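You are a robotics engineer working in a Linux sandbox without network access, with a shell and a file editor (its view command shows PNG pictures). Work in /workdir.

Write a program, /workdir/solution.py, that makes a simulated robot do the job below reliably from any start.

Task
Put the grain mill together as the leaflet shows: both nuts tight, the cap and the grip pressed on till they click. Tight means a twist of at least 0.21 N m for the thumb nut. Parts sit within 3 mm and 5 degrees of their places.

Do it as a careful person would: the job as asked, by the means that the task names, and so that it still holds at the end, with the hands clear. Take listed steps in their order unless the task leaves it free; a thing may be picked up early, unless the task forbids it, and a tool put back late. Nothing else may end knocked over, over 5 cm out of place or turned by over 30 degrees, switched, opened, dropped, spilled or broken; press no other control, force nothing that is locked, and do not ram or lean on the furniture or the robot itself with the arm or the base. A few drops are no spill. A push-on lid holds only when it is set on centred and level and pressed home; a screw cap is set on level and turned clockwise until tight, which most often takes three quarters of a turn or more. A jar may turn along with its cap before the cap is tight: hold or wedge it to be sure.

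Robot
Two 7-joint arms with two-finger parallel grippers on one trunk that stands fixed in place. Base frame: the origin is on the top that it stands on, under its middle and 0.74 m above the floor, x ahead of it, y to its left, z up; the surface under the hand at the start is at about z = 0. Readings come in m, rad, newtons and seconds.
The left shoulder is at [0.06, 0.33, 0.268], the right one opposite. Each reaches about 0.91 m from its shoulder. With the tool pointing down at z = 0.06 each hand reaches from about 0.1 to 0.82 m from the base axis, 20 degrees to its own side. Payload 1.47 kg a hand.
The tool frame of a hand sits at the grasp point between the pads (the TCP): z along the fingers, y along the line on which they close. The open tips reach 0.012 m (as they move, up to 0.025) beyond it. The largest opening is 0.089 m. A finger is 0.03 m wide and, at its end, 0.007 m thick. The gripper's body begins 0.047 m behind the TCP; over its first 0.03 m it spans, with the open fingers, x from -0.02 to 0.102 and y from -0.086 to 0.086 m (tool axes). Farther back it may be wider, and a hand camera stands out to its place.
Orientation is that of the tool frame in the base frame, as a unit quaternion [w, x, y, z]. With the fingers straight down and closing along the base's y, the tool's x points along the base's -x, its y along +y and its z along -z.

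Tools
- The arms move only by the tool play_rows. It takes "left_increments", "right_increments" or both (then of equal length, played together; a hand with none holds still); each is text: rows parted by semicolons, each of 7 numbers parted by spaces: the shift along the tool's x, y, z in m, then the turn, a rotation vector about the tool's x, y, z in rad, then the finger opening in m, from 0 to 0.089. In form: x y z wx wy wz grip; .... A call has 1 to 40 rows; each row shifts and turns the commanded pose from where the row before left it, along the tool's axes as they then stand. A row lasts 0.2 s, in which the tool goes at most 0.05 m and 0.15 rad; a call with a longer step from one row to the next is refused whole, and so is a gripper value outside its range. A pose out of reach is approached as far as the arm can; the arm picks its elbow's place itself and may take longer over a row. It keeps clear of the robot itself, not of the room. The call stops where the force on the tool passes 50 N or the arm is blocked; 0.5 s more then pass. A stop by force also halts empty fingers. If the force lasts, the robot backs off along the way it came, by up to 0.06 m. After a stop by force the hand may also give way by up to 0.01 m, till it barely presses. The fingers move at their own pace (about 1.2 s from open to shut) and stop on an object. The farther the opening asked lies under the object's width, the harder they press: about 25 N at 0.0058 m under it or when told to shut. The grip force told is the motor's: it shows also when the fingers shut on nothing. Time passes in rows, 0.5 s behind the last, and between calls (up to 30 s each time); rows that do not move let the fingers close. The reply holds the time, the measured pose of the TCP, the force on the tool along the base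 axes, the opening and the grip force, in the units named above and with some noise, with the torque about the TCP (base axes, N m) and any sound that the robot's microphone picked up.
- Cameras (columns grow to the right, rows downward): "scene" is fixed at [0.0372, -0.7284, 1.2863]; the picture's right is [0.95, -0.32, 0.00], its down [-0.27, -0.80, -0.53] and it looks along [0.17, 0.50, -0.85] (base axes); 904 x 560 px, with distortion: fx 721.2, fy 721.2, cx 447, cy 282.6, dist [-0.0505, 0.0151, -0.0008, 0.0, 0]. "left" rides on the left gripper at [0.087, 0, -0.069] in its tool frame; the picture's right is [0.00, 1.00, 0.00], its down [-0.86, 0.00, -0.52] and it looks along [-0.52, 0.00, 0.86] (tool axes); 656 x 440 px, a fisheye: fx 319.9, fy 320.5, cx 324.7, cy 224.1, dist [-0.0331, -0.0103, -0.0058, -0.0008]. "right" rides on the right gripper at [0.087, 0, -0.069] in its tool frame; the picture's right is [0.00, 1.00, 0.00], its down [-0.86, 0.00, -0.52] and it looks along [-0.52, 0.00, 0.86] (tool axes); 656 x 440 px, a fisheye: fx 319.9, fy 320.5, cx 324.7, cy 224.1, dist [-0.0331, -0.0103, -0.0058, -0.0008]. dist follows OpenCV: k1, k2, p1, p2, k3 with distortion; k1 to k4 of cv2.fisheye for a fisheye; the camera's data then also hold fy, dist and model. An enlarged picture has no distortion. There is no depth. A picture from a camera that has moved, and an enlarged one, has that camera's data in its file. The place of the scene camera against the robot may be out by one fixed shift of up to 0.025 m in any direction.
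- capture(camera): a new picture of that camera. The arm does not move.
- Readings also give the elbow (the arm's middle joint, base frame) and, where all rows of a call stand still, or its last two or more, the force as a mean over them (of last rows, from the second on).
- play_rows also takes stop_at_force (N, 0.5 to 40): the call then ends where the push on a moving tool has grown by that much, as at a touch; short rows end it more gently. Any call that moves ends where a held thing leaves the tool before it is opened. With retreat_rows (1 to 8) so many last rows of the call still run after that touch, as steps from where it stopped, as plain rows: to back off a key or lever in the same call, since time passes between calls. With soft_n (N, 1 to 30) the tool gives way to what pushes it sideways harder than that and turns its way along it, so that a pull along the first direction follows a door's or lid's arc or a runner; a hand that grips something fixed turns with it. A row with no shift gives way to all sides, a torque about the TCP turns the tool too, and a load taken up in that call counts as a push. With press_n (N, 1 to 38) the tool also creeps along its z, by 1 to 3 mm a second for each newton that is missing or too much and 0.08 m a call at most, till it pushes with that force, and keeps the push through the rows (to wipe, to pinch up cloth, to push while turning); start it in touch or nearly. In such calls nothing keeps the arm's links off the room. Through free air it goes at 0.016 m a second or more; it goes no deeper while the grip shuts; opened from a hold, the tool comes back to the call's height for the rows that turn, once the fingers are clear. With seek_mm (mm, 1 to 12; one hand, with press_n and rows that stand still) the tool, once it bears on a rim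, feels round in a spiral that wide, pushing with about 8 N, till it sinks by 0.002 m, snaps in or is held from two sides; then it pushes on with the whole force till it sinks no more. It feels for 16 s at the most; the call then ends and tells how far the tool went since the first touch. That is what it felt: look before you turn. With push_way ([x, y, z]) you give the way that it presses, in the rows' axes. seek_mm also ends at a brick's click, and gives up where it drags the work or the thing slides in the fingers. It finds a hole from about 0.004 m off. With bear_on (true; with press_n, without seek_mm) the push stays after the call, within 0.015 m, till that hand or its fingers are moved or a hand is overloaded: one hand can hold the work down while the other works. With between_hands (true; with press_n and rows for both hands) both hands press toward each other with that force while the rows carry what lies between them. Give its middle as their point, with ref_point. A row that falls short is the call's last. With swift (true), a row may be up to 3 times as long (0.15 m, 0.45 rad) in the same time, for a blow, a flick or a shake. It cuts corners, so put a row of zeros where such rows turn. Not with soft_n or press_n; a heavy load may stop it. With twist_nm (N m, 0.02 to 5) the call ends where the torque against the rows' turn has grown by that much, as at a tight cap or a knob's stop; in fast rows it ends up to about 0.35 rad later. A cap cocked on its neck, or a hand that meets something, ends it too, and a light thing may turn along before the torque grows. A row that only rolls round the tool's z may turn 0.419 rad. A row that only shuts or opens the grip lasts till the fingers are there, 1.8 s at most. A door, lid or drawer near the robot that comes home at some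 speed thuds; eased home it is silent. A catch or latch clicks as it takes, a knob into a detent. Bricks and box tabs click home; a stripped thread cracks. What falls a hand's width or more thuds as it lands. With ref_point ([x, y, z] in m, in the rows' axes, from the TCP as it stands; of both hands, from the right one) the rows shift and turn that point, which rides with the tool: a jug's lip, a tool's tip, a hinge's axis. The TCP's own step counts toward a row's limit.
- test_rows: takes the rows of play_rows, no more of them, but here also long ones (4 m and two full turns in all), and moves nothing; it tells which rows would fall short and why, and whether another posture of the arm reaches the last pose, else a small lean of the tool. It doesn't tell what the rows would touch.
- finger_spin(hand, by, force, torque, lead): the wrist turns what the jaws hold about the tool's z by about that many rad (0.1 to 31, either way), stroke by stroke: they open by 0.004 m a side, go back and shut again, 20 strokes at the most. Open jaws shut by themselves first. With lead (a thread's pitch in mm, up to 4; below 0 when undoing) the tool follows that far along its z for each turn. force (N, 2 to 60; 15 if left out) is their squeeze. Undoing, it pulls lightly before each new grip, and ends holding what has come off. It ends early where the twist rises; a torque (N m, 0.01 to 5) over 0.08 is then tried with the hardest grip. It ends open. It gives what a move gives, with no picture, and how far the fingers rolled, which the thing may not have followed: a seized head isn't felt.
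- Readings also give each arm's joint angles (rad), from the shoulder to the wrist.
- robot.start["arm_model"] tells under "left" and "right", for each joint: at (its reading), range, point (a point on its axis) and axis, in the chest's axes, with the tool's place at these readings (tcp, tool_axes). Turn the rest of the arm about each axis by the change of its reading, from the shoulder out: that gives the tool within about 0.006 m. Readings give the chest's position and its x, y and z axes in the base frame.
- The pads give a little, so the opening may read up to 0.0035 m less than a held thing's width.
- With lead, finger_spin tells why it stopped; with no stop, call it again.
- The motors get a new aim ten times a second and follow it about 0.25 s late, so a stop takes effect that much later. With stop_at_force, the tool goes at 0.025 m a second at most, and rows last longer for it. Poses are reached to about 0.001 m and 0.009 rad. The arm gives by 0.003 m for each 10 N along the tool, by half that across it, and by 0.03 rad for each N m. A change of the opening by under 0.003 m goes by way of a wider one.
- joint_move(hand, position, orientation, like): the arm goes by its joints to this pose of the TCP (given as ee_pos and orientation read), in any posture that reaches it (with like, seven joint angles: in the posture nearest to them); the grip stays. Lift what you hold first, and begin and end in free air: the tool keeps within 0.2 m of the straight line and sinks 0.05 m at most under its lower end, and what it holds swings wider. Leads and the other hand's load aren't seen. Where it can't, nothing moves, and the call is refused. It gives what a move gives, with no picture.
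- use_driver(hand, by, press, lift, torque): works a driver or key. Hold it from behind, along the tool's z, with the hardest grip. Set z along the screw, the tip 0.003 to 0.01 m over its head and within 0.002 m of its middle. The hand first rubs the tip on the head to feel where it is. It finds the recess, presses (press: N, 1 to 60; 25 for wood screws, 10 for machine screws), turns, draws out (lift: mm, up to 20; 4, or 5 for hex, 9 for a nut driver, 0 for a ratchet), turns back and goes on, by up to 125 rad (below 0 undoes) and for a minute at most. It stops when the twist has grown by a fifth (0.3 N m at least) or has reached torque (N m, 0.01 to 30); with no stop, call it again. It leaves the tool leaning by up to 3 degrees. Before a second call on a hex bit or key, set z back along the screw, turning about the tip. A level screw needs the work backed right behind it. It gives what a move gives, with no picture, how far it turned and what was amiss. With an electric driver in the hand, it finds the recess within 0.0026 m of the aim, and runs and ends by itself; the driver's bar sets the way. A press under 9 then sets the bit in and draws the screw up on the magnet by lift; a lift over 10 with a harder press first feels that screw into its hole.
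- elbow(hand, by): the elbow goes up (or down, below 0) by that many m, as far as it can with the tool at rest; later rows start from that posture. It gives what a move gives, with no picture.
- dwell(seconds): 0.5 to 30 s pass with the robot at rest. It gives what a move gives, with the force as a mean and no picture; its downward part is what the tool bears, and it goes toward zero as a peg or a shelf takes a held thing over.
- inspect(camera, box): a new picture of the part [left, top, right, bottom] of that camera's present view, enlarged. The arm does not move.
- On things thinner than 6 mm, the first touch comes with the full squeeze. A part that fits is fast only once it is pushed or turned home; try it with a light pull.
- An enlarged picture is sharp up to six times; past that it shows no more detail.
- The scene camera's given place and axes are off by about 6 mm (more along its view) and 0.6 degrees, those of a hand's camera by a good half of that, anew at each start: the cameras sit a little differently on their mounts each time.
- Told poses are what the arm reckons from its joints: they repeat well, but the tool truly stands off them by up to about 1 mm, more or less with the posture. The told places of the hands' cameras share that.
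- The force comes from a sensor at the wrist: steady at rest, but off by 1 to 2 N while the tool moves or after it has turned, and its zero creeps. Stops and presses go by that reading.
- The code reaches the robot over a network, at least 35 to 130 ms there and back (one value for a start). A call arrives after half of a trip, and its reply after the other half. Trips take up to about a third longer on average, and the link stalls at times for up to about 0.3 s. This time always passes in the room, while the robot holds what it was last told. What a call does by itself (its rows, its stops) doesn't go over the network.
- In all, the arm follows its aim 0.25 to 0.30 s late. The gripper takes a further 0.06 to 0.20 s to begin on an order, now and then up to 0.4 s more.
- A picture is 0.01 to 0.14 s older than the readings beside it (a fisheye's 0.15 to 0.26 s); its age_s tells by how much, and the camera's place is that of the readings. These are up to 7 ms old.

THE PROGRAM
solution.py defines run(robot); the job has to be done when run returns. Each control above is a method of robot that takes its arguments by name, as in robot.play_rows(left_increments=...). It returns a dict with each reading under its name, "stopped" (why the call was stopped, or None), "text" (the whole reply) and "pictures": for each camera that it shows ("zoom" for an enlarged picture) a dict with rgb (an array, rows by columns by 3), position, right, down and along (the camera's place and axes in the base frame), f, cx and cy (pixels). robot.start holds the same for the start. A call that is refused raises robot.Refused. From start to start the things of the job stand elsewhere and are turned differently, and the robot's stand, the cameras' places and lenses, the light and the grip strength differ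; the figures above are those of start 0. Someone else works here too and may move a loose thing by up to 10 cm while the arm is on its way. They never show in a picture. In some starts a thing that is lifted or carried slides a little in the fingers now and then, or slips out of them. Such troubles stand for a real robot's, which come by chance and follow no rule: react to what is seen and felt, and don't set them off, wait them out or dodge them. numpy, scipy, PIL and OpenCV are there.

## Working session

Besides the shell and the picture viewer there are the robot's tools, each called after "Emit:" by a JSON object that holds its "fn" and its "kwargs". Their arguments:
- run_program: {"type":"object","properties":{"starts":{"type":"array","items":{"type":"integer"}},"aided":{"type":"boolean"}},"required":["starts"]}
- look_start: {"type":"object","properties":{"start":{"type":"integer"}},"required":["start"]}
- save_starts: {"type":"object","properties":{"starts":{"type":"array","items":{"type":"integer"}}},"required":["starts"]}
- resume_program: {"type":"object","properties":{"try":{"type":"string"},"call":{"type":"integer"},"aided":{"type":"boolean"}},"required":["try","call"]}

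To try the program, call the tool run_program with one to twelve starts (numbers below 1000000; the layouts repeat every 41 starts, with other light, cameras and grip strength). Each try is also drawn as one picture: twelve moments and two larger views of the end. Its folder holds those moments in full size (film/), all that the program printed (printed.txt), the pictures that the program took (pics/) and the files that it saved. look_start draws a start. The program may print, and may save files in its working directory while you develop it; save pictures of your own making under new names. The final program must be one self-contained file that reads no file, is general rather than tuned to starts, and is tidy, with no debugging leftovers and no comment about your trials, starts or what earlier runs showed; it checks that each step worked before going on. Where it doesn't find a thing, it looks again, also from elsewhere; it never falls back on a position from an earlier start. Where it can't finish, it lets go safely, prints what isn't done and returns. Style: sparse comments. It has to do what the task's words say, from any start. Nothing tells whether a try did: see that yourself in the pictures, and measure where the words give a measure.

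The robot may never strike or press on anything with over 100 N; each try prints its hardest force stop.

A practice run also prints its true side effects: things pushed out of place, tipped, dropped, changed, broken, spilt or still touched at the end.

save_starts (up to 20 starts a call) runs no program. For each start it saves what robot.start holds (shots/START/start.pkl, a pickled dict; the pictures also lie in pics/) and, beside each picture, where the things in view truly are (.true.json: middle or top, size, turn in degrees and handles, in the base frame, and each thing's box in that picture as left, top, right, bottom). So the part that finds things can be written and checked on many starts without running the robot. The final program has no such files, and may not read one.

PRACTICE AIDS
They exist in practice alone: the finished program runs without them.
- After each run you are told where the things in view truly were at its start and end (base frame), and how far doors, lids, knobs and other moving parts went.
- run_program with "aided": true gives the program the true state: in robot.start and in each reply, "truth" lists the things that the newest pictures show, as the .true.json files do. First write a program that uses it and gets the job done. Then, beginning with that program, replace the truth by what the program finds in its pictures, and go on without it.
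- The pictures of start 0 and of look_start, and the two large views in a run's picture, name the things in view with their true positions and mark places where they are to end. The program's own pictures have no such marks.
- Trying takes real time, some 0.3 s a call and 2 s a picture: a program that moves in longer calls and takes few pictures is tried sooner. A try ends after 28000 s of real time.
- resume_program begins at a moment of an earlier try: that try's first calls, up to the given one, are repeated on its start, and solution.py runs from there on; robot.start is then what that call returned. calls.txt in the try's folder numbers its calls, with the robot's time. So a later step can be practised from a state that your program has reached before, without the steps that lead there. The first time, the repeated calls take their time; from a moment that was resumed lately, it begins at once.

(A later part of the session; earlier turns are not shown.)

```bash
cd /workdir; ls; wc -l src/*.py dev/*.py; cat build.sh; cat src/a_math.py src/b_shape.py
```

```text
__pycache__
build.sh
dev
pics
runs
shots
solution.py
src
start0
tmp
    62 src/a_math.py
    95 src/b_shape.py
   276 src/c_parts.py
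   197 src/d_vision.py
    59 src/e_kin.py
   147 src/f_arm.py
   214 src/g_room.py
   246 src/h_eyes.py
   323 src/i_job.py
    27 dev/dims.py
     7 dev/ed.py
    46 dev/env.py
   122 dev/hooks.py
    60 dev/lib0.py
    45 dev/lib1.py
    27 dev/main_job.py
    22 dev/main_survey.py
    86 dev/measure.py
    13 dev/mont.py
     7 dev/resume.py
     9 dev/see.py
    14 dev/show.py
  2104 total
#!/bin/bash
# build.sh [dev files...]
cd /workdir; cat src/*.py "$@" > solution.py; python -m py_compile solution.py && wc -l solution.py
"""Puts the grain mill together. Lengths are in mm, angles in degrees, poses are 4 x 4 matrices."""
import contextlib
import functools
import itertools
import time
from dataclasses import dataclass

import cv2
import numpy as np
from scipy.optimize import least_squares
from scipy.sparse.csgraph import dijkstra
from scipy.spatial import ConvexHull
from scipy.spatial.transform import Rotation

norm = np.linalg.norm
inv = np.linalg.inv


class Trouble(Exception):
    """A step did not work."""


def shift(x=0.0, y=0.0, z=0.0):
    T = np.eye(4)
    T[:3, 3] = x, y, z
    return T


def turn(x=0.0, y=0.0, z=0.0):
    T = np.eye(4)
    T[:3, :3] = cv2.Rodrigues(np.radians([x, y, z]))[0]
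    return T


def twist(v):
    return shift(*v[:3]) @ turn(*v[3:])


def rotvec(T):
    return Rotation.from_matrix(T[:3, :3]).as_rotvec(degrees=True)


def apply(T, points):
    return np.asarray(points, float) @ T[:3, :3].T + T[:3, 3]


def heading(T):
    return np.degrees(np.arctan2(T[1, 0], T[0, 0]))


def lean(T):
    return np.degrees(np.arccos(np.clip(T[2, 2], -1, 1)))


def wrap(angle, period=360.0):
    return (angle + period / 2) % period - period / 2


def unit(v):
    return v / np.maximum(norm(v, axis=-1, keepdims=True), 1e-12)


# ---------------------------------------------------------------- shapes

def ring(r, z, x=0.0, y=0.0, n=16):
    a = (np.arange(n) + 0.5) * 2 * np.pi / n
    return np.c_[x + r * np.cos(a), y + r * np.sin(a), np.full(n, z)]


def corners(xs, ys, zs):
    return np.array(list(itertools.product(xs, ys, zs)), float)


class Shape:
    """The edges by which a thing is seen, and the convex solids that it fills."""

    def __init__(self):
        self.points, self.tangents = np.zeros((0, 3)), np.zeros((0, 3))
        self.flanks = np.zeros((0, 5))
        self.solids, self.facets, self.hull = [], [], np.zeros((0, 3))

    def edge(self, points, tangents):
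        self.points = np.vstack([self.points, points])
        self.tangents = np.vstack([self.tangents, unit(np.broadcast_to(tangents, points.shape))])
        return self

    def line(self, a, b, n=8):
        a, b = np.array(a, float), np.array(b, float)
        return self.edge(a + np.linspace(0.12, 0.88, n)[:, None] * (b - a), b - a)

    def circle(self, r, z, x=0.0, y=0.0, n=32):
        return self.edge(ring(r, z, x, y, n), np.cross([0, 0, 1], ring(1, 0, n=n)))

    def frame(self, xs, ys, z, n=8):
        for x, y in zip(xs, ys):
            self.line((x, ys[0], z), (x, ys[1], z), n).line((xs[0], y, z), (xs[1], y, z), n)
        return self

    def solid(self, points):
        convex = ConvexHull(points)
        self.solids.append(np.unique(convex.equations.round(5), axis=0))
        self.facets.extend(points[convex.simplices])
        self.hull = np.vstack([self.hull, points])
        self.low, self.high = self.hull.min(0), self.hull.max(0)
        self.middle = (self.low + self.high) / 2
        self.radius = norm(self.hull - self.middle, axis=1).max()
        return self

    def box(self, xs, ys, zs, n=0):
        for x, y in itertools.product(xs, ys):
            self.line((x, y, zs[0]), (x, y, zs[1]), n)
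        return self.solid(corners(xs, ys, zs))

    def drum(self, r, z0, z1, x=0.0, y=0.0, n=6, top=None):
        top = r if top is None else top
        rows = [(x, y, z0 + k * (z1 - z0), r + k * (top - r), (top - r) / (z1 - z0))
                for k in np.linspace(0.1, 0.9, n)]
        self.flanks = np.vstack([self.flanks, *rows])
        return self.solid(np.vstack([ring(r, z0, x, y), ring(top, z1, x, y)]))

    def outline(self, eye):
        """Edge points and tangents, with the round flanks' outlines as seen from eye."""
        x, y, z, r, slope = self.flanks.T
        far = np.hypot(eye[0] - x, eye[1] - y)
        cosine = (r + slope * (eye[2] - z)) / np.maximum(far, 1e-6)
        seen = abs(cosine) < 0.9
        points, tangents = [self.points], [self.tangents]
        for side in (1, -1):
            a = np.arctan2(eye[1] - y, eye[0] - x) + side * np.arccos(cosine.clip(-1, 1))
            points.append(np.c_[x + r * np.cos(a), y + r * np.sin(a), z])
            tangents.append(unit(np.c_[slope * np.cos(a), slope * np.sin(a), np.ones(len(a))]))
        return np.vstack(points), np.vstack(tangents), np.r_[np.ones(len(self.points), bool), seen, seen]

    def hides(self, eye, points, slack=0.25):
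        hidden, rays = np.zeros(len(points), bool), eye - points - 15 * unit(eye - points)
        for planes in self.solids:
            start = points @ planes[:, :3].T + planes[:, 3] + slack
            rate = rays @ planes[:, :3].T
            at = -start / np.where(abs(rate) < 1e-9, 1e-9, rate)
            hidden |= np.where(rate < 0, at, 0).max(1) < np.where(rate >= 0, at, 1).min(1)
        return hidden

    def distance(self, points):
        return np.min([(points @ p[:, :3].T + p[:, 3]).max(1) for p in self.solids], axis=0)

    def cloud(self):
        """Points all over the surface."""
        points = []
        for facet in self.facets:
            n = int(norm(facet - np.roll(facet, 1, 0), axis=1).max() / 4) + 1
            i, j = np.triu_indices(n + 1)
            points.append(np.c_[i, j - i, n - j] / n @ facet)
        points = np.vstack(points)
        return np.vstack([self.hull, points[np.unique((points / 6).round(), axis=0, return_index=True)[1]]])
```

```bash
cd /workdir; cat src/c_parts.py
```

```text
# ---------------------------------------------------------------- the gripper

DOWN = np.diag([-1.0, 1.0, -1.0, 1.0])
MOUNT = shift(87, 0, -69) @ turn(y=-31.13) @ turn(z=90)
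OPEN = 89.0


def hand_at(point, yaw=0.0, tilt=0.0):
    """Fingers down, the camera toward -x at yaw 0; tilt leans the hand to the camera's side."""
    return shift(*point) @ turn(z=yaw) @ DOWN @ turn(y=-tilt)


def tip_reach(opening):
    return np.sqrt(55 ** 2 - (opening / 2 - 9.5) ** 2) - 30.4


@functools.lru_cache(None)
def gripper(opening):
    """The gripper's solids in the tool frame."""
    pad, tip = opening / 2, tip_reach(opening)
    knuckle = np.interp(opening, [0, 30, 89], [56, 67, 87])
    back = np.interp(opening, [0, 30, 89], [-36, -43, -67])
    cube = shift(92, 0, -83.5) @ turn(y=-31)
    blocks = [np.vstack([corners((-20, 30), (-50, 50), (-47,)), corners((-38, 38), (-44, 44), (-150,))]),
              corners((-58, -25), (-18, 18), (-122, -82)),
              apply(cube, corners((-13, 13), (-13, 13), (-13, 13))),
              apply(cube, corners((-70, -13), (-6, 6), (-9, 3)))]
    for mirror in np.array([(1, 1, 1), (1, -1, 1)]):
        blocks += [corners((-15.5, 15.5), (pad, pad + 7), (tip - 38, tip)) * mirror,
                   corners((-9, 9), (pad + 7, pad + 14), (tip - 40, tip - 10)) * mirror,
                   np.vstack([corners((-14, 14), (pad + 2, pad + 20), (tip - 39,)),
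                              corners((-11, 11), (knuckle - 52, knuckle), (back + 4,))]) * mirror,
                   corners((-8, 8), (45, knuckle), (back - 20, back + 4)) * mirror]
    shape = Shape()
    for block in blocks:
        shape.solid(block)
    return shape


def clasp(width, tip, yaw=0.0, tilt=0.0, x=0.0, y=0.0, inset=9.0):
    """Tool pose for gripping round the upright line at x, y, the fingers' lowest corner at height tip."""
    hand = hand_at((x, y, tip), yaw, tilt) @ shift(-15 * np.sign(tilt), 0, -tip_reach(width))
    return shift(*apply(turn(z=yaw), (-inset * np.sign(tilt), 0, 0))) @ hand


@dataclass(eq=False)
class Grasp:
    pose: np.ndarray
    width: float
    cost: float = 0.0

    @property
    def opening(self):
        return min(OPEN, round(self.width + 12))


# ---------------------------------------------------------------- the parts
# The mill's frame lies on the table under the spindle: x along the rods, y away from the drawer.

@dataclass(eq=False)
class Part:
    name: str
    shape: Shape
    face: float               # height of the face by which it is searched for
    colour: str
    probes: np.ndarray        # points that show that colour
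    period: float = 0.0       # turn after which it looks the same; 0 if round
    grasps: list = ()         # with which it can be fitted
    holds: list = ()          # further ones, good for moving it to a better spot
    seat: np.ndarray = None   # its place in the mill's frame
    gates: tuple = (0,)       # heights over the seat at which it meets a step of its mate, highest first
    slant: float = 0.0        # by which it tips over its y axis where it lies
    pose: np.ndarray = None   # None while it is missing
    last: np.ndarray = None   # where it was before it went missing
    fitted: bool = False

    @property
    def turns(self):
        return [turn(z=a) for a in np.arange(0, 360, self.period or 15)]

    def lose(self):
        if self.pose is not None:
            self.last, self.pose, self.fitted = self.pose, None, False

    def lying(self, x, y, yaw=0.0):
        tipped = turn(y=self.slant)
        return shift(x, y, -apply(tipped, self.shape.hull)[:, 2].min()) @ turn(z=yaw) @ tipped

    def yaws(self, arc):
        """Headings so close together that the part's rim moves by arc from one to the next."""
        reach = norm(self.shape.hull[:, :2], axis=1).max()
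        return np.linspace(0, self.period, int(np.radians(self.period) * reach / arc) + 1, endpoint=False)


def both(value):
    return -value, value


def sheet(xs, ys, z, n=6):
    return corners(np.linspace(*xs, n), np.linspace(*ys, n), (z,))


def leaning(width, tip, tilts, yaws=(0,), cost=0.0, **where):
    return [Grasp(clasp(width, tip, yaw, tilt, **where), width, cost + abs(tilt) / 10)
            for yaw in yaws for tilt in tilts]


def side_holds(width, tip, top, yaws=(0,)):
    """Grasps for a part that lies close to something; its sides are upright from tip to top."""
    holds = leaning(width, tip, [0], yaws)
    for tilt, (share, cost) in itertools.product((-20, 20, -40, 40, -58), ((0.3, 0), (0.65, 2))):
        inset = min(32 * share, share * (top - tip) / np.tan(np.radians(abs(tilt))))
        holds += leaning(width, tip, [tilt], yaws, cost, inset=inset)
    return holds


RODS = both(72)
DECK = 62


def make_mill():
    s = Shape().frame(both(94.8), both(65), DECK - 0.3, 16).box(both(95), both(65), (0, DECK - 0.3))
    s.circle(8.15, DECK).box(both(95), (-100, -65), (0, 8)).line((-42, -65, 48), (42, -65, 48))
    for side in both(1):
        s.drum(3.9, DECK, 187, 72 * side, n=12).circle(3.1, 188, 72 * side, n=16)
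        s.circle(3.15, DECK, 22 * side, -23.4, 12)
        s.box(both(11), sorted((26.5 * side, 30 * side)), (DECK, DECK + 5))
        s.box(sorted((95 * side, 117 * side)), both(11), (0, 4))
        s.line((42 * side, -65, 8), (42 * side, -65, 48), 5)
    return Part('mill', s, DECK, 'wood', sheet(both(88), both(58), DECK, 8), 360)


def make_rack():
    s = Shape().frame(both(119.2), both(84.5), 8, 16).box(both(119.2), both(84.5), (0, 8))
    s.frame((27.4, 42.5), (-70.8, -48), 26, 3).box((27, 43), (-71, -48), (8, 26))
    s.drum(3, 8, 24, -40.5, -59.3, n=0).drum(11, 8, 34, -85, n=0)
    for x in both(45):
        s.box((x - 5, x + 5), (41, 79), (8, 20))
    return Part('rack', s, 8, 'wood', sheet(both(110), (-76, 30), 8, 8), 360)


def make_drawer():
    s = Shape().frame(both(40), both(57.7), 36.3, 12).frame(both(35.7), both(53.1), 36.3, 10)
    s.frame(both(40), both(57.6), 0).box(both(40), both(57.6), (0, 36.3))
    s.frame(both(3.9), (-83.6, -57.7), 33.6, 4).box(both(3.9), (-83.6, -57), (13, 33.6))
    grasps = [grasp for width, x, cost in ((80, 0, 0), (4.5, -37.8, 2), (4.5, 37.8, 2))
              for grasp in leaning(width, 12, (0, -25, 25), both(90), cost, x=x, y=-15, inset=14)]
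    tab = leaning(7.8, 13, (0, -25, 25), both(90), 3, y=-82, inset=12)
    return Part('meal drawer', s, 36.3, 'wood', sheet(both(34), both(52), 34), 360, grasps, tab, shift(0, -2.7, 8))


def make_bush():
    s = Shape().circle(10.55, 24).circle(6.27, 24, n=24).circle(5.3, 23, n=24).circle(7.9, 0, n=24)
    s.drum(10.95, 12, 23).drum(7.92, 0, 12)
    return Part('bearing bush', s, 24, 'brass', np.vstack([ring(9, 22), ring(9, 14)]), 0,
                [Grasp(clasp(22, 13.5), 22)], side_holds(22, 8, 23), shift(z=50), (12,))


def make_bed():
    rim = ring(28.95, 18, n=48)
    curved = rim[abs(rim[:, 1]) < 25]
    s = Shape().circle(11.6, 18)
    for z in (0, 18):
        s.edge(curved - (0, 0, z), np.cross([0, 0, 1], curved))
        for y in both(26):
            s.line((-13, y, z), (13, y, z))
    for a, y in itertools.product(range(0, 360, 30), both(0.67)):
        s.line(*apply(turn(z=a) @ shift(18.66, 2.08, 18) @ turn(z=22), [(-5, y, 0), (5, y, 0)]), 2)
    rim[:, 1] = rim[:, 1].clip(-26, 26)
    s.solid(np.vstack([rim, rim - (0, 0, 18)]))
    yaws = range(45, 136, 15)
    grasps = [Grasp(clasp(58, 3, yaw), 58) for yaw in yaws]
    return Part('bed stone', s, 18, 'grey', ring(20, 18), 180, grasps,
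                side_holds(58, 2, 16, yaws) + side_holds(52, 2, 16), shift(z=DECK), (12, 5))


def make_spindle():
    s = Shape().circle(2.25, 159, n=12).drum(3, 150, 158).box(both(3.5), both(3.5), (121, 147), 8)
    s.drum(5, 74, 119, n=10).box(both(5), both(5), (31, 70), 10)
    s.circle(9.35, 30.4).drum(9.5, 24, 30.4, n=2).drum(5, 1, 24)
    grasps = leaning(7, 122.5, (0, -20, 20), inset=10)
    return Part('spindle', s, 140, '', ring(2, 140), 90, grasps, (), shift(z=50), (24,))


def make_runner():
    s = Shape().frame(both(5.28), both(5.28), 20, 6).circle(28.3, 20).circle(28.7, 0).drum(28.95, 0, 19)
    s.circle(29, 7).circle(29, 13)
    for x, y in ((17, 0), (0, 17), (-17, 0), (0, -17)):
        s.circle(3.45, 20, x, y, 8)
    yaws = range(0, 90, 10)
    grasps = [Grasp(clasp(58, 1.5, yaw, 35), 58) for yaw in yaws]
    return Part('runner stone', s, 20, 'wood', np.vstack([ring(24, 20), ring(11, 20)]), 90, grasps,
                side_holds(58, 2, 18, range(0, 90, 15)), shift(z=80.5), (128, 118, 90, 43))


def make_worm():
    s = Shape().frame(both(5.25), both(5.25), 22).circle(10.95, 22).circle(11.4, 0).drum(11.9, 0, 21)
    yaws = range(0, 90, 10)
    grasps = [Grasp(clasp(23, 1.5, yaw, 33), 23) for yaw in yaws]
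    return Part('feed worm', s, 22, 'red', np.vstack([ring(9, 21), ring(9, 10)]), 90, grasps,
                side_holds(23, 3, 21, range(0, 90, 15)), shift(z=100.5), (108, 98, 70, 23))


def make_case():
    s = Shape().circle(32.85, 54).circle(37.9, 54).circle(38, 0).drum(37.9, 0, 54)
    for side in both(1):
        s.circle(4.65, 8, 72 * side, n=12).line((86 * side, -12, 8), (86 * side, 12, 8), 4)
        s.box(sorted((36 * side, 86 * side)), both(12), (0, 8))
        for y, z in itertools.product(both(12), (0, 8)):
            s.line((36 * side, y, z), (86 * side, y, z), 6)
    grasps = [Grasp(clasp(76, 18, 90, 35, inset=13), 76)]
    probes = np.vstack([ring(35.5, 53), sheet((42, 64), both(7), 7, 3), sheet((-64, -42), both(7), 7, 3)])
    return Part('stone case', s, 54, 'green', probes, 180, grasps,
                side_holds(76, 22, 50, range(0, 180, 15)), shift(z=DECK), (126,))


def make_hopper():
    s = Shape().circle(51.45, 46, n=48).circle(56, 46, n=48).circle(32.5, 0)
    s.drum(37.7, 8, 46, top=55.9, n=10).drum(32.5, 0, 8, n=2)
    wall = shift(51.3, 0, 46) @ turn(y=25.5)
    grasps = [Grasp(wall @ clasp(9, -24, yaw), 9) for yaw in both(90)]
    return Part('grain hopper', s, 46, 'wood', np.vstack([ring(52, 43), ring(40, 32)]), 0, grasps, (),
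                shift(z=108), (101, 8))


def make_pillar(x):
    s = Shape().circle(8.6, 90, n=24).circle(5.63, 90, n=16).circle(4.4, 88.7, n=16).circle(8.8, 0, n=24)
    s.drum(9, 0, 88.7, n=14)
    grasps = [Grasp(clasp(18, 68) @ shift(aside), 18) for aside in both(4)]
    grasps += leaning(18, 64, both(20), inset=8)
    return Part('pillar', s, 90, '', ring(7, 90), 0, grasps, (), shift(x, 0, 70), (118,))


def make_bridge():
    s = Shape().frame(both(85.8), both(11.9), 12, 10).circle(5.63, 12, n=16).box(both(86), both(12), (0, 12))
    for x, y in zip(RODS, both(11.9)):
        s.circle(4.55, 12, x, n=16).line((-86, y, 12), (86, y, 12), 14)
    grasps = [Grasp(clasp(24, -2, yaw), 24) for yaw in (0, 180)]
    return Part('bridge bar', s, 12, 'green', sheet(both(80), both(8), 11), 180, grasps, (),
                shift(z=160), (49, 39, 28, 11))


def make_nut(x):
    s = Shape().circle(13.4, 15).circle(5.06, 15, n=20).circle(4.35, 14.1, n=20).circle(14, 0)
    s.drum(14.1, 0, 14.1)
    return Part('thumb nut', s, 15, 'brass', np.vstack([ring(11, 14), ring(12, 5)]), 0,
                [Grasp(clasp(28, 2), 28)], side_holds(28, 1.5, 14), shift(x, 0, 172), (16, 8))


def make_crank():
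    s = Shape().frame(both(3.75), both(3.75), 26, 5).circle(10.75, 26).circle(10.6, 0).drum(11, 0, 25.4)
    s.drum(4, 26, 43, 75).circle(3.15, 43.7, 75, n=12).box((0, 85.4), both(7.8), (18.5, 25.5))
    s.line((85.4, -7, 25.5), (85.4, 7, 25.5), 5)
    for y, z in itertools.product(both(7.8), (18.5, 25.5)):
        s.line((8, y, z), (85, y, z), 12)
    grasps = [Grasp(clasp(22, 8, yaw), 22) for yaw in (0, 180)]
    grasps += [Grasp(clasp(15.6, 15, yaw, x=28), 15.6, 1.5) for yaw in (0, 180)]
    holds = leaning(15.6, 12, (-20, 20, -40, 36, -58), (0, 180), x=32, inset=4)
    holds += leaning(8, 27.5, (0, -22, 22, -42), range(0, 360, 20), 4, x=75, inset=5)
    probes = np.vstack([sheet((12, 66), both(4), 25), ring(8, 25, n=8)])
    return Part('crank', s, 26, 'red', probes, 360, grasps, holds, shift(z=172), (37, 27), slant=14)


def make_cap():
    s = Shape().circle(10.8, 14.7, n=48).circle(10.9, 0).drum(10.95, 0, 14.7)
    return Part('spindle cap', s, 14.7, 'black', ring(8, 12), 0, [Grasp(clasp(22, 2), 22)],
                side_holds(22, 1.5, 14.7), shift(z=200), (9,))


def make_grip():
    s = Shape().circle(11, 0).drum(11, 0, 17).drum(11, 17, 34, top=14.4).drum(14.4, 34, 41, top=13.8, n=3)
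    s.drum(13.8, 41, 46.5, top=11, n=2).drum(11, 46.5, 49, top=4.5, n=2).circle(14.4, 34).circle(13.7, 41.5)
    return Part('crank grip', s, 38, 'wood', np.vstack([ring(10, 38), ring(4, 38, n=4)]), 0,
                [Grasp(clasp(28.5, 18), 28.5)], side_holds(28.5, 14, 34), shift(75, 0, 198), (18,))
```

```bash
cd /workdir; cat src/d_vision.py
```

```text
# ---------------------------------------------------------------- vision

def ramp(values, low, high):
    return np.clip((values - low) / (high - low), 0, 1)


def colour_cast(rgb):
    """The camera's tint, taken from the grey table and walls."""
    log = np.log(rgb[:300:2, 80:-80:2].reshape(-1, 3) + 16.0)
    log -= log.mean(1, keepdims=True)
    cast = np.median(log, axis=0)
    for share in (70, 55, 40):
        away = norm(log - cast, axis=1)
        cast = np.median(log[away <= np.percentile(away, share)], axis=0)
    return cast


class View:
    """A hand camera's picture, with the pose of the hand that took it."""

    def __init__(self, picture, arm):
        self.arm, self.tool, self.fingers = arm, arm.pose.copy(), gripper(round(arm.width))
        self.lens = picture
        self.load = [(arm.load.shape, arm.pose @ arm.hold)] if arm.load else []
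        self.size = np.array(picture['rgb'].shape[1::-1])
        self.log = cv2.GaussianBlur(np.log(picture['rgb'].astype(np.float32) + 16), (0, 0), 0.8)
        self.grain = max(0.012, 1.5 * float(np.median(norm(self.log[2::4, ::4] - self.log[:-2:4, ::4], axis=2))))

    @property
    def camera(self):
        return self.tool @ self.arm.mount

    def pixels(self, points):
        return project(self.lens, apply(inv(self.camera), points))

    def edges(self, shape, pose, blockers=()):
        """The edge points and tangents of shape that this picture can show, in the shape's frame."""
        eye = self.camera[:3, 3]
        points, tangents, seen = shape.outline(apply(inv(pose), eye))
        world = apply(pose, points)
        uv = self.pixels(world)
        seen = seen & ((uv > 4) & (uv < self.size - 5)).all(1)
        load = [held for held in self.load if held[0] is not shape]
        for solid, place in ((shape, pose), (self.fingers, self.tool), *load, *blockers):
            back = inv(place)
            seen &= ~solid.hides(apply(back, eye), apply(back, world), 0.25 if solid is not self.fingers else -0.3)
        return points[seen], tangents[seen]

    def steps(self, uv, normals, reach):
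        """Offsets (px) and strengths of the changes of colour across each edge point."""
        along = np.arange(-reach - 2, reach + 3)
        grid = uv[:, None] + along[:, None] * normals[:, None]
        side = normals[:, None, ::-1] * (1, -1)
        profile = np.mean([sample(self.log, grid + k * side) for k in (-3, -1.5, 0, 1.5, 3)], axis=0)
        slope = norm(profile[:, 2:] - profile[:, :-2], axis=2) / 2
        a, b, c = slope[:, :-2], slope[:, 1:-1], slope[:, 2:]
        peak = (b >= a) & (b > c)
        offsets = along[2:-2] + peak * 0.5 * (a - c) / np.minimum(a - 2 * b + c, -1e-9)
        return offsets, peak * b * b / (b * b + self.grain ** 2)

    def tint(self, colour, log):
        """How much each pixel has the named colour, 0 to 1."""
        red, green, blue = np.moveaxis(log - self.arm.cast, -1, 0)
        a, b = red - green, green - blue
        if colour == 'wood':
            return ramp(a, 0.06, 0.12) * ramp(b, 0.06, 0.12) * ramp(b - 2.2 * a, 0.2, 0.05)
        if colour == 'brass':
            return ramp(b - 1.5 * a, 0.03, 0.15) * ramp(a, -0.12, -0.04) * ramp(b, 0.08, 0.2)
        if colour == 'red':
            return ramp(a - 2 * abs(b), 0.1, 0.25)
        if colour == 'green':
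            return ramp(-a, 0.08, 0.16)
        neutral = ramp(np.hypot(a, b), 0.25, 0.15)
        if colour == 'black':
            return neutral * ramp(np.median(self.log[::8, ::8, 1]) - green, 0.05, 0.4)
        return neutral if colour == 'grey' else np.ones_like(a)

    def colour_match(self, part, pose):
        world, back = apply(pose, part.probes), inv(self.tool)
        world = world[~self.fingers.hides(self.arm.mount[:3, 3], apply(back, world))]
        return float(self.tint(part.colour, sample(self.log, self.pixels(world)[None])).mean()) if len(world) else 0.0


def project(lens, points):
    across = np.maximum(norm(points[..., :2], axis=-1, keepdims=True), 1e-9)
    angle = np.arctan2(across, points[..., 2:])
    if lens.get('model') == 'fisheye':
        bent = angle * np.polyval([*lens['dist'][::-1], 1], np.minimum(angle, 1.1) ** 2)
    else:
        bent = np.tan(np.minimum(angle, 1.5))
    return points[..., :2] * (bent / across) * (lens['f'], lens.get('fy', lens['f'])) + (lens['cx'], lens['cy'])


def sample(image, uv):
    return cv2.remap(image, uv.astype(np.float32), None, cv2.INTER_LINEAR, borderMode=cv2.BORDER_REPLICATE)


def search(view, part, poses, reach, cell, count=3):
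    """Slides each of the poses over the table by up to reach; gives the best (score, pose) pairs."""
    eye, centre = view.camera[:3, 3], apply(poses[0], (0, 0, part.face))
    wide = reach > 60
    margin = int(1.3 * norm(part.shape.hull[:, :2], axis=1).max() / cell) + 4 + (0 if wide else int(20 / cell))
    span = np.arange(-margin - int(reach / cell), margin + int(reach / cell) + 1) * cell
    plane = centre + np.stack(np.broadcast_arrays(span[None], span[:, None], 0), -1)
    coarse = cell * view.lens['f'] / norm(centre - eye)
    patch = sample(cv2.GaussianBlur(view.log, (0, 0), max(0.3, 0.35 * coarse)), view.pixels(plane))
    gy, gx = np.gradient(patch, axis=(0, 1))
    energy = (gx * gx + gy * gy).sum(2) + 0.06 ** 2
    field = np.dstack([(gx * gx - gy * gy).sum(2) / energy, 2 * (gx * gy).sum(2) / energy,
                       view.tint(part.colour, patch)]).astype(np.float32)

    def flatten(points):
        flat = points if wide else eye + (points - eye) * (centre[2] - eye[2]) / (points[:, 2:] - eye[2])
        return (flat - centre)[:, :2] / cell + margin

    best, which = -9.0, 0
    for index, pose in enumerate(poses):
        if wide:
            level = abs(part.shape.points[:, 2] - part.face) < 4.5
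            points, tangents = part.shape.points[level], part.shape.tangents[level]
            probes = part.probes[abs(part.probes[:, 2] - part.face) < 15]
        else:
            (points, tangents), probes = view.edges(part.shape, pose), part.probes
        at = flatten(apply(pose, points))
        tx, ty = unit(flatten(apply(pose, points + 0.1 * tangents)) - at).T
        kernel = np.zeros((2 * margin + 1, 2 * margin + 1, 3), np.float32)
        for where, values in ((at, np.c_[ty * ty - tx * tx, -2 * tx * ty, 0 * tx]),
                              (flatten(apply(pose, probes)), np.tile((0, 0, 1), (len(probes), 1)))):
            inside = (abs(where - margin) < margin).all(1)
            u, v = where[inside].round().astype(int).T
            np.add.at(kernel, (v, u), values[inside] * 0.5 / max(8, len(u)))
        score = cv2.matchTemplate(field, kernel, cv2.TM_CCORR)
        best, which = np.maximum(best, score), np.where(score > best, index, which)
    found = []
    for _ in range(count):
        v, u = np.unravel_index(best.argmax(), best.shape)
        found.append((float(best[v, u]), shift(span[u + margin], span[v + margin]) @ poses[which[v, u]]))
        cv2.circle(best, (int(u), int(v)), int((20 if wide else 3) / cell) + 1, -9.0, -1)
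    return found


def contrast(views, bright, dark, offsets):
    """The offset at which the bright points stand out most against the dark ones, with its score."""
    score = 0
    for view in views:
        a, b = (sample(view.log, view.pixels(offsets[:, None] + p)) - view.arm.cast for p in (bright, dark))
        score = score + np.tanh(4 * (a.min(2) - b.min(2))).mean(1) / len(views)
    return score.max(), offsets[score.argmax()]


def adjust(sights, model, spread, widths):
    """Least squares on edges. sights: (view, points, tangents); model(values) gives each sight's pose in
    its camera; spread: how far each value is expected to stray from 0; widths: search widths in mm.
    Gives the values and, for each sight, the share of its edges that were met."""
    values, spread = np.zeros(len(spread)), np.asarray(spread, float)
    free = np.flatnonzero(spread)
    for width in widths:
        poses = model(values)
        nudged = [model(values + 0.01 * np.eye(len(values))[i]) for i in free]
        H, g, shares = np.diag(spread[free] ** -2.0), -values[free] / spread[free] ** 2, []
        for k, (view, points, tangents) in enumerate(sights):
            local = apply(poses[k], points)
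            uv = project(view.lens, local)
            normals = unit(project(view.lens, apply(poses[k], points + 0.1 * tangents)) - uv)[:, ::-1] * (1, -1)
            scale = view.lens['f'] / np.median(local[:, 2])
            sigma = max(width * scale, 1.0)
            offsets, strengths = view.steps(uv, normals, int(2.5 * sigma) + 1)
            weights = strengths * np.exp(-0.5 * (offsets / sigma) ** 2)
            error, weight = offsets[np.arange(len(uv)), weights.argmax(1)], weights.max(1)
            J = np.array([((project(view.lens, apply(n[k], points)) - uv) * normals).sum(1) / 0.01 for n in nudged])
            trust = weight / max(sigma, 0.3 * scale) ** 2
            H, g = H + (J * trust) @ J.T, g + (J * trust) @ error
            shares.append(float(weight.mean()))
        values[free] += np.linalg.solve(H, g)
    return values, shares


def narrowing(width):
    return np.r_[np.geomspace(width, 0.2, 8), 0.2, 0.2]


def fit(views, shape, pose, spread, width=1.5, pivot=None, blockers=()):
    """Moves pose till the shape's edges meet the pictures'. spread counts in the frame pivot."""
    pivot = shift(*pose[:3, 3]) if pivot is None else pivot
    sights = [(view, *view.edges(shape, pose, blockers)) for view in views]
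    sights = [sight for sight in sights if len(sight[1]) >= 10]
    if not sights:
        return 0.0, pose
    before, after = [inv(sight[0].camera) @ pivot for sight in sights], inv(pivot) @ pose
    values, shares = adjust(sights, lambda v: [b @ twist(v) @ after for b in before], spread, narrowing(width))
    return float(np.mean(shares)), pivot @ twist(values) @ after


def best_of(results):
    return max(results, key=lambda result: result[0])
```

```bash
cd /workdir; cat src/e_kin.py src/f_arm.py
```

```text
# ---------------------------------------------------------------- kinematics

class Chain:
    """An arm's joints. All methods work on batches."""

    def __init__(self, start, side):
        model = start['arm_model'][side]
        chest = shift(*np.multiply(start['chest position'], 1000))
        self.at = np.array(model['at'])
        self.low, self.high = np.array(model['range']).T
        self.axes = unit(np.array(model['axis']))
        self.points = apply(chest, np.multiply(model['point'], 1000))
        self.tool = chest @ shift(*np.multiply(model['tcp'], 1000))
        self.tool[:3, :3] = np.transpose(model['tool_axes'])
        self.skews = np.array([np.cross(np.eye(3), a) for a in self.axes])
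        self.shoulder = self.points[0]

    def links(self, q):
        d = (np.atleast_2d(q) - self.at)[:, :, None, None]
        steps = np.tile(np.eye(4), (len(d), 7, 1, 1))
        steps[..., :3, :3] += np.sin(d) * self.skews + (1 - np.cos(d)) * (self.skews @ self.skews)
        steps[..., :3, 3] = self.points - (steps[..., :3, :3] @ self.points[:, :, None])[..., 0]
        for i in range(1, 7):
            steps[:, i] = steps[:, i - 1] @ steps[:, i]
        return steps

    def forward(self, q):
        """The tool's pose, and each joint's point and axis."""
        links = self.links(q)
        points = (links[..., :3, :3] @ self.points[:, :, None])[..., 0] + links[..., :3, 3]
        return links[:, 6] @ self.tool, points, (links[..., :3, :3] @ self.axes[:, :, None])[..., 0]

    def solve(self, poses, q, rounds=25, keep_swivel=True):
        """Joint angles near q for the poses, and how far (rad) they are from a limit; -1 if out of reach."""
        q = np.array(q, float)
        for _ in range(rounds):
            tool, points, axes = self.forward(q)
            spin = Rotation.from_matrix(poses[:, :3, :3] @ tool[:, :3, :3].transpose(0, 2, 1)).as_rotvec()
            error = np.c_[(poses[:, :3, 3] - tool[:, :3, 3]) / 300, spin]
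            J = np.concatenate([np.cross(axes, tool[:, None, :3, 3] - points) / 300, axes], 2)
            J[:, 2] *= not keep_swivel
            step = (J @ np.linalg.solve(J.transpose(0, 2, 1) @ J + 1e-3 * np.eye(6), error[..., None]))[..., 0]
            q += step / np.maximum(1, abs(step).max(1, keepdims=True) / 0.4)
            q[:, 3] = q[:, 3].clip(0.5, 3.4)
        q[:, ::2] = wrap(q[:, ::2], 2 * np.pi)
        room = np.minimum(np.minimum(q - self.low, self.high - q).min(1), q[:, 3] - 0.6)
        return q, np.where(abs(error).max(1) < 2e-3, room, -1)

    def postures(self, poses, swivel):
        """Elbow-up solutions with the third joint set to swivel."""
        sign = np.sign(self.axes[0, 2])
        wrist = poses[:, :3, 3] - 247 * poses[:, :3, 2] - self.shoulder
        bearing = np.arctan2(wrist[:, 1], wrist[:, 0])
        q = np.tile([0, -0.1, 0, 2.1, 0, 1.1, 0], (len(poses), 1))
        q[:, 0], q[:, 2] = sign * bearing - swivel, swivel
        q[:, 6] = sign * (bearing - np.arctan2(poses[:, 1, 1], poses[:, 0, 1]) - np.pi / 2)
        return self.solve(poses, q)


# ---------------------------------------------------------------- the arms

class Lost(Trouble):
    """A part is not where it was thought to be."""


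# link, centre in the zero posture (from the right shoulder) and radius of the balls that fill an arm
LINK_BALLS = np.array([
    (0, 0, 0, 0, 56), (1, 0, 72, 0, 56), (1, 0, 72, 80, 55), (1, 0, 20, 150, 55), (2, 0, -10, 215, 54),
    (2, 10, -50, 265, 54), (2, 52, -72, 293, 52), (3, 52, 0, 293, 52), (3, 10, -72, 340, 50),
    (3, -25, -55, 390, 48), (3, -25, 0, 395, 50), (3, -25, 0, 465, 48), (4, -25, -30, 530, 38),
    (4, -25, -58, 580, 36), (4, -25, -52, 635, 46), (5, -25, 10, 635, 50), (5, -101, 0, 625, 48),
    (5, -101, 0, 690, 45), (5, -101, 0, 725, 42)], float)
HAND_BALLS = np.array([(0, -45, -50, 45), (0, 45, -50, 45), (88, 0, -84, 24)], float)
BALL_RADII = np.r_[LINK_BALLS[:, 4], HAND_BALLS[:, 3]]


class Arm:
    """One arm: its readings, its camera and its plain moves."""

    def __init__(self, robot, side):
        self.robot, self.side, self.sign = robot, side, 1 if side == 'left' else -1
        self.chain = Chain(robot.start, side)
        self.load, self.hold, self.clamp, self.heard = None, None, None, ''
        self.read(robot.start)
        self.aim, self.grip, self.trail = self.pose.copy(), OPEN, []
        self.mount, self.base = MOUNT.copy(), None
        self.lens = robot.start['pictures'][side]
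        self.cast = colour_cast(self.lens['rgb'])
        self.ball_links = np.r_[LINK_BALLS[:, 0].astype(int), 6, 6, 6]
        zero = self.chain.links(np.zeros(7))[0]
        centres = [apply(inv(zero[link]), self.chain.shoulder + centre * (1, -self.sign, 1))
                   for link, centre in zip(self.ball_links, LINK_BALLS[:, 1:4])]
        self.ball_centres = np.vstack([centres, apply(self.chain.tool, HAND_BALLS[:, :3])])

    def balls(self, q):
        links = self.chain.links(q)[:, self.ball_links]
        return (links[..., :3, :3] @ self.ball_centres[:, :, None])[..., 0] + links[..., :3, 3]

    def read(self, reply):
        self.reply = reply
        self.pose = shift(*np.multiply(reply[self.side + '_ee_pos'], 1000))
        self.pose[:3, :3] = Rotation.from_quat(np.roll(reply[self.side + '_orientation'], -1)).as_matrix()
        self.q = np.array(reply[self.side + '_joint angles'])
        self.width = 1000 * reply[self.side + '_grip_width']
        self.force = np.array(reply[self.side + '_contact_force'])
        self.heard += str(reply.get('heard', ''))

    def capture(self):
        time.sleep(0.2)
        return View(self.robot.capture(camera=self.side)['pictures'][self.side], self)

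    def zoom(self, point, radius):
        local = apply(inv(self.pose @ self.mount), point)
        size = np.array(self.lens['rgb'].shape[1::-1])
        half = np.clip(self.lens['f'] * np.arctan2(radius, norm(local)), 40, size[0] / 2)
        half = np.minimum(half, size / 2)
        centre = project(self.lens, local).clip(half, size - half)
        time.sleep(0.2)
        box = [int(v) for v in (*(centre - half), *(centre + half))]
        return View(self.robot.inspect(camera=self.side, box=box)['pictures']['zoom'], self)

    def arrive(self, aim):
        """Notes where a call has left the hand, and whether it still has its load."""
        self.aim = aim if norm(aim[:3, 3] - self.pose[:3, 3]) < 5 else self.pose.copy()
        if self.load:
            self.load.pose = self.pose @ self.hold
            if self.width < self.clamp - 3:
                self.load.lose()
                self.load = None
                raise Lost('it slipped out of the fingers')

    def rows(self, poses):
        steps = [inv(a) @ b for a, b in zip([self.aim, *poses], poses)]
        rows = [(*step[:3, 3] / 1000, *np.radians(rotvec(step)), self.grip / 1000) for step in steps]
        return {self.side + '_increments': ';'.join(' '.join(f'{value:.6f}' for value in row) for row in rows)}

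    def line(self, goals, step):
        poses = [self.aim]
        for goal, length in zip(goals, np.broadcast_to(step, len(goals))):
            poses += between(poses[-1], goal, length)
        return poses[1:]

    def reaches(self, *goals):
        return 'fall short' not in self.robot.test_rows(**self.rows(self.line(goals, 30)[:40]))['text']

    def play(self, poses, **options):
        """Plays one row to each pose. False if a touch that was waited for ended the call."""
        self.trail.append(self.aim)
        self.read(self.robot.play_rows(**self.rows(poses), **options))
        stopped = self.reply['stopped']
        if 'press_n' in options:
            self.arrive(self.pose.copy())
        elif stopped:
            self.arrive(min([self.aim, *self.line(poses, 0.2)], key=lambda pose: norm(pose - self.pose)))
        else:
            self.arrive(poses[-1])
        if (stopped and not options) or 'out of reach' in self.reply['text'] and self.aim is not poses[-1]:
            raise Trouble(f'the {self.side} arm was held up')
        return not stopped

    def move(self, *goals, step=35.0, **options):
        return self.follow(self.line(goals, step), **options)

    def follow(self, poses, **options):
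        first = (len(poses) - 1) % 40 + 1
        return all(self.play(poses[max(0, end - 40):end], **options) for end in range(first, len(poses) + 1, 40))

    def retreat(self):
        """Goes back up the way it came down."""
        for pose in self.trail[::-1]:
            if pose[2, 3] > self.aim[2, 3] - 2:
                self.move(pose, step=12 if self.load else 25)
        self.trail = []

        self.grip = float(np.clip(opening, 0, OPEN))
        self.play([self.aim])

    def press(self, force, poses=None, **options):
        """Pushes straight down while it goes through the poses."""
        self.play(poses or [self.aim] * 4, press_n=force, push_way=(-self.aim[2, :3]).tolist(), **options)

    def spin(self, by, **options):
        self.read(self.robot.finger_spin(hand=self.side, by=by, **options))
        self.aim, self.grip = self.pose.copy(), self.width
        return self.reply['stopped']

    def swing(self, pose, q):
        quaternion = np.roll(Rotation.from_matrix(pose[:3, :3]).as_quat(), 1)
        try:
            self.read(self.robot.joint_move(hand=self.side, position=(pose[:3, 3] / 1000).tolist(),
                                            orientation=quaternion.tolist(), like=q.tolist()))
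        except self.robot.Refused:
            return False
        self.trail = []
        self.arrive(self.pose.copy() if self.reply['stopped'] else pose)
        return not self.reply['stopped']


def between(start, goal, step):
    """Poses along the straight way, at most step and 8 degrees apart."""
    way, spin = goal[:3, 3] - start[:3, 3], rotvec(inv(start) @ goal)
    n = int(max(1, np.ceil(norm(way) / step), np.ceil(norm(spin) / 8)))
    return [shift(*way * k) @ start @ turn(*spin * k) for k in np.arange(1, n + 1) / n]
```

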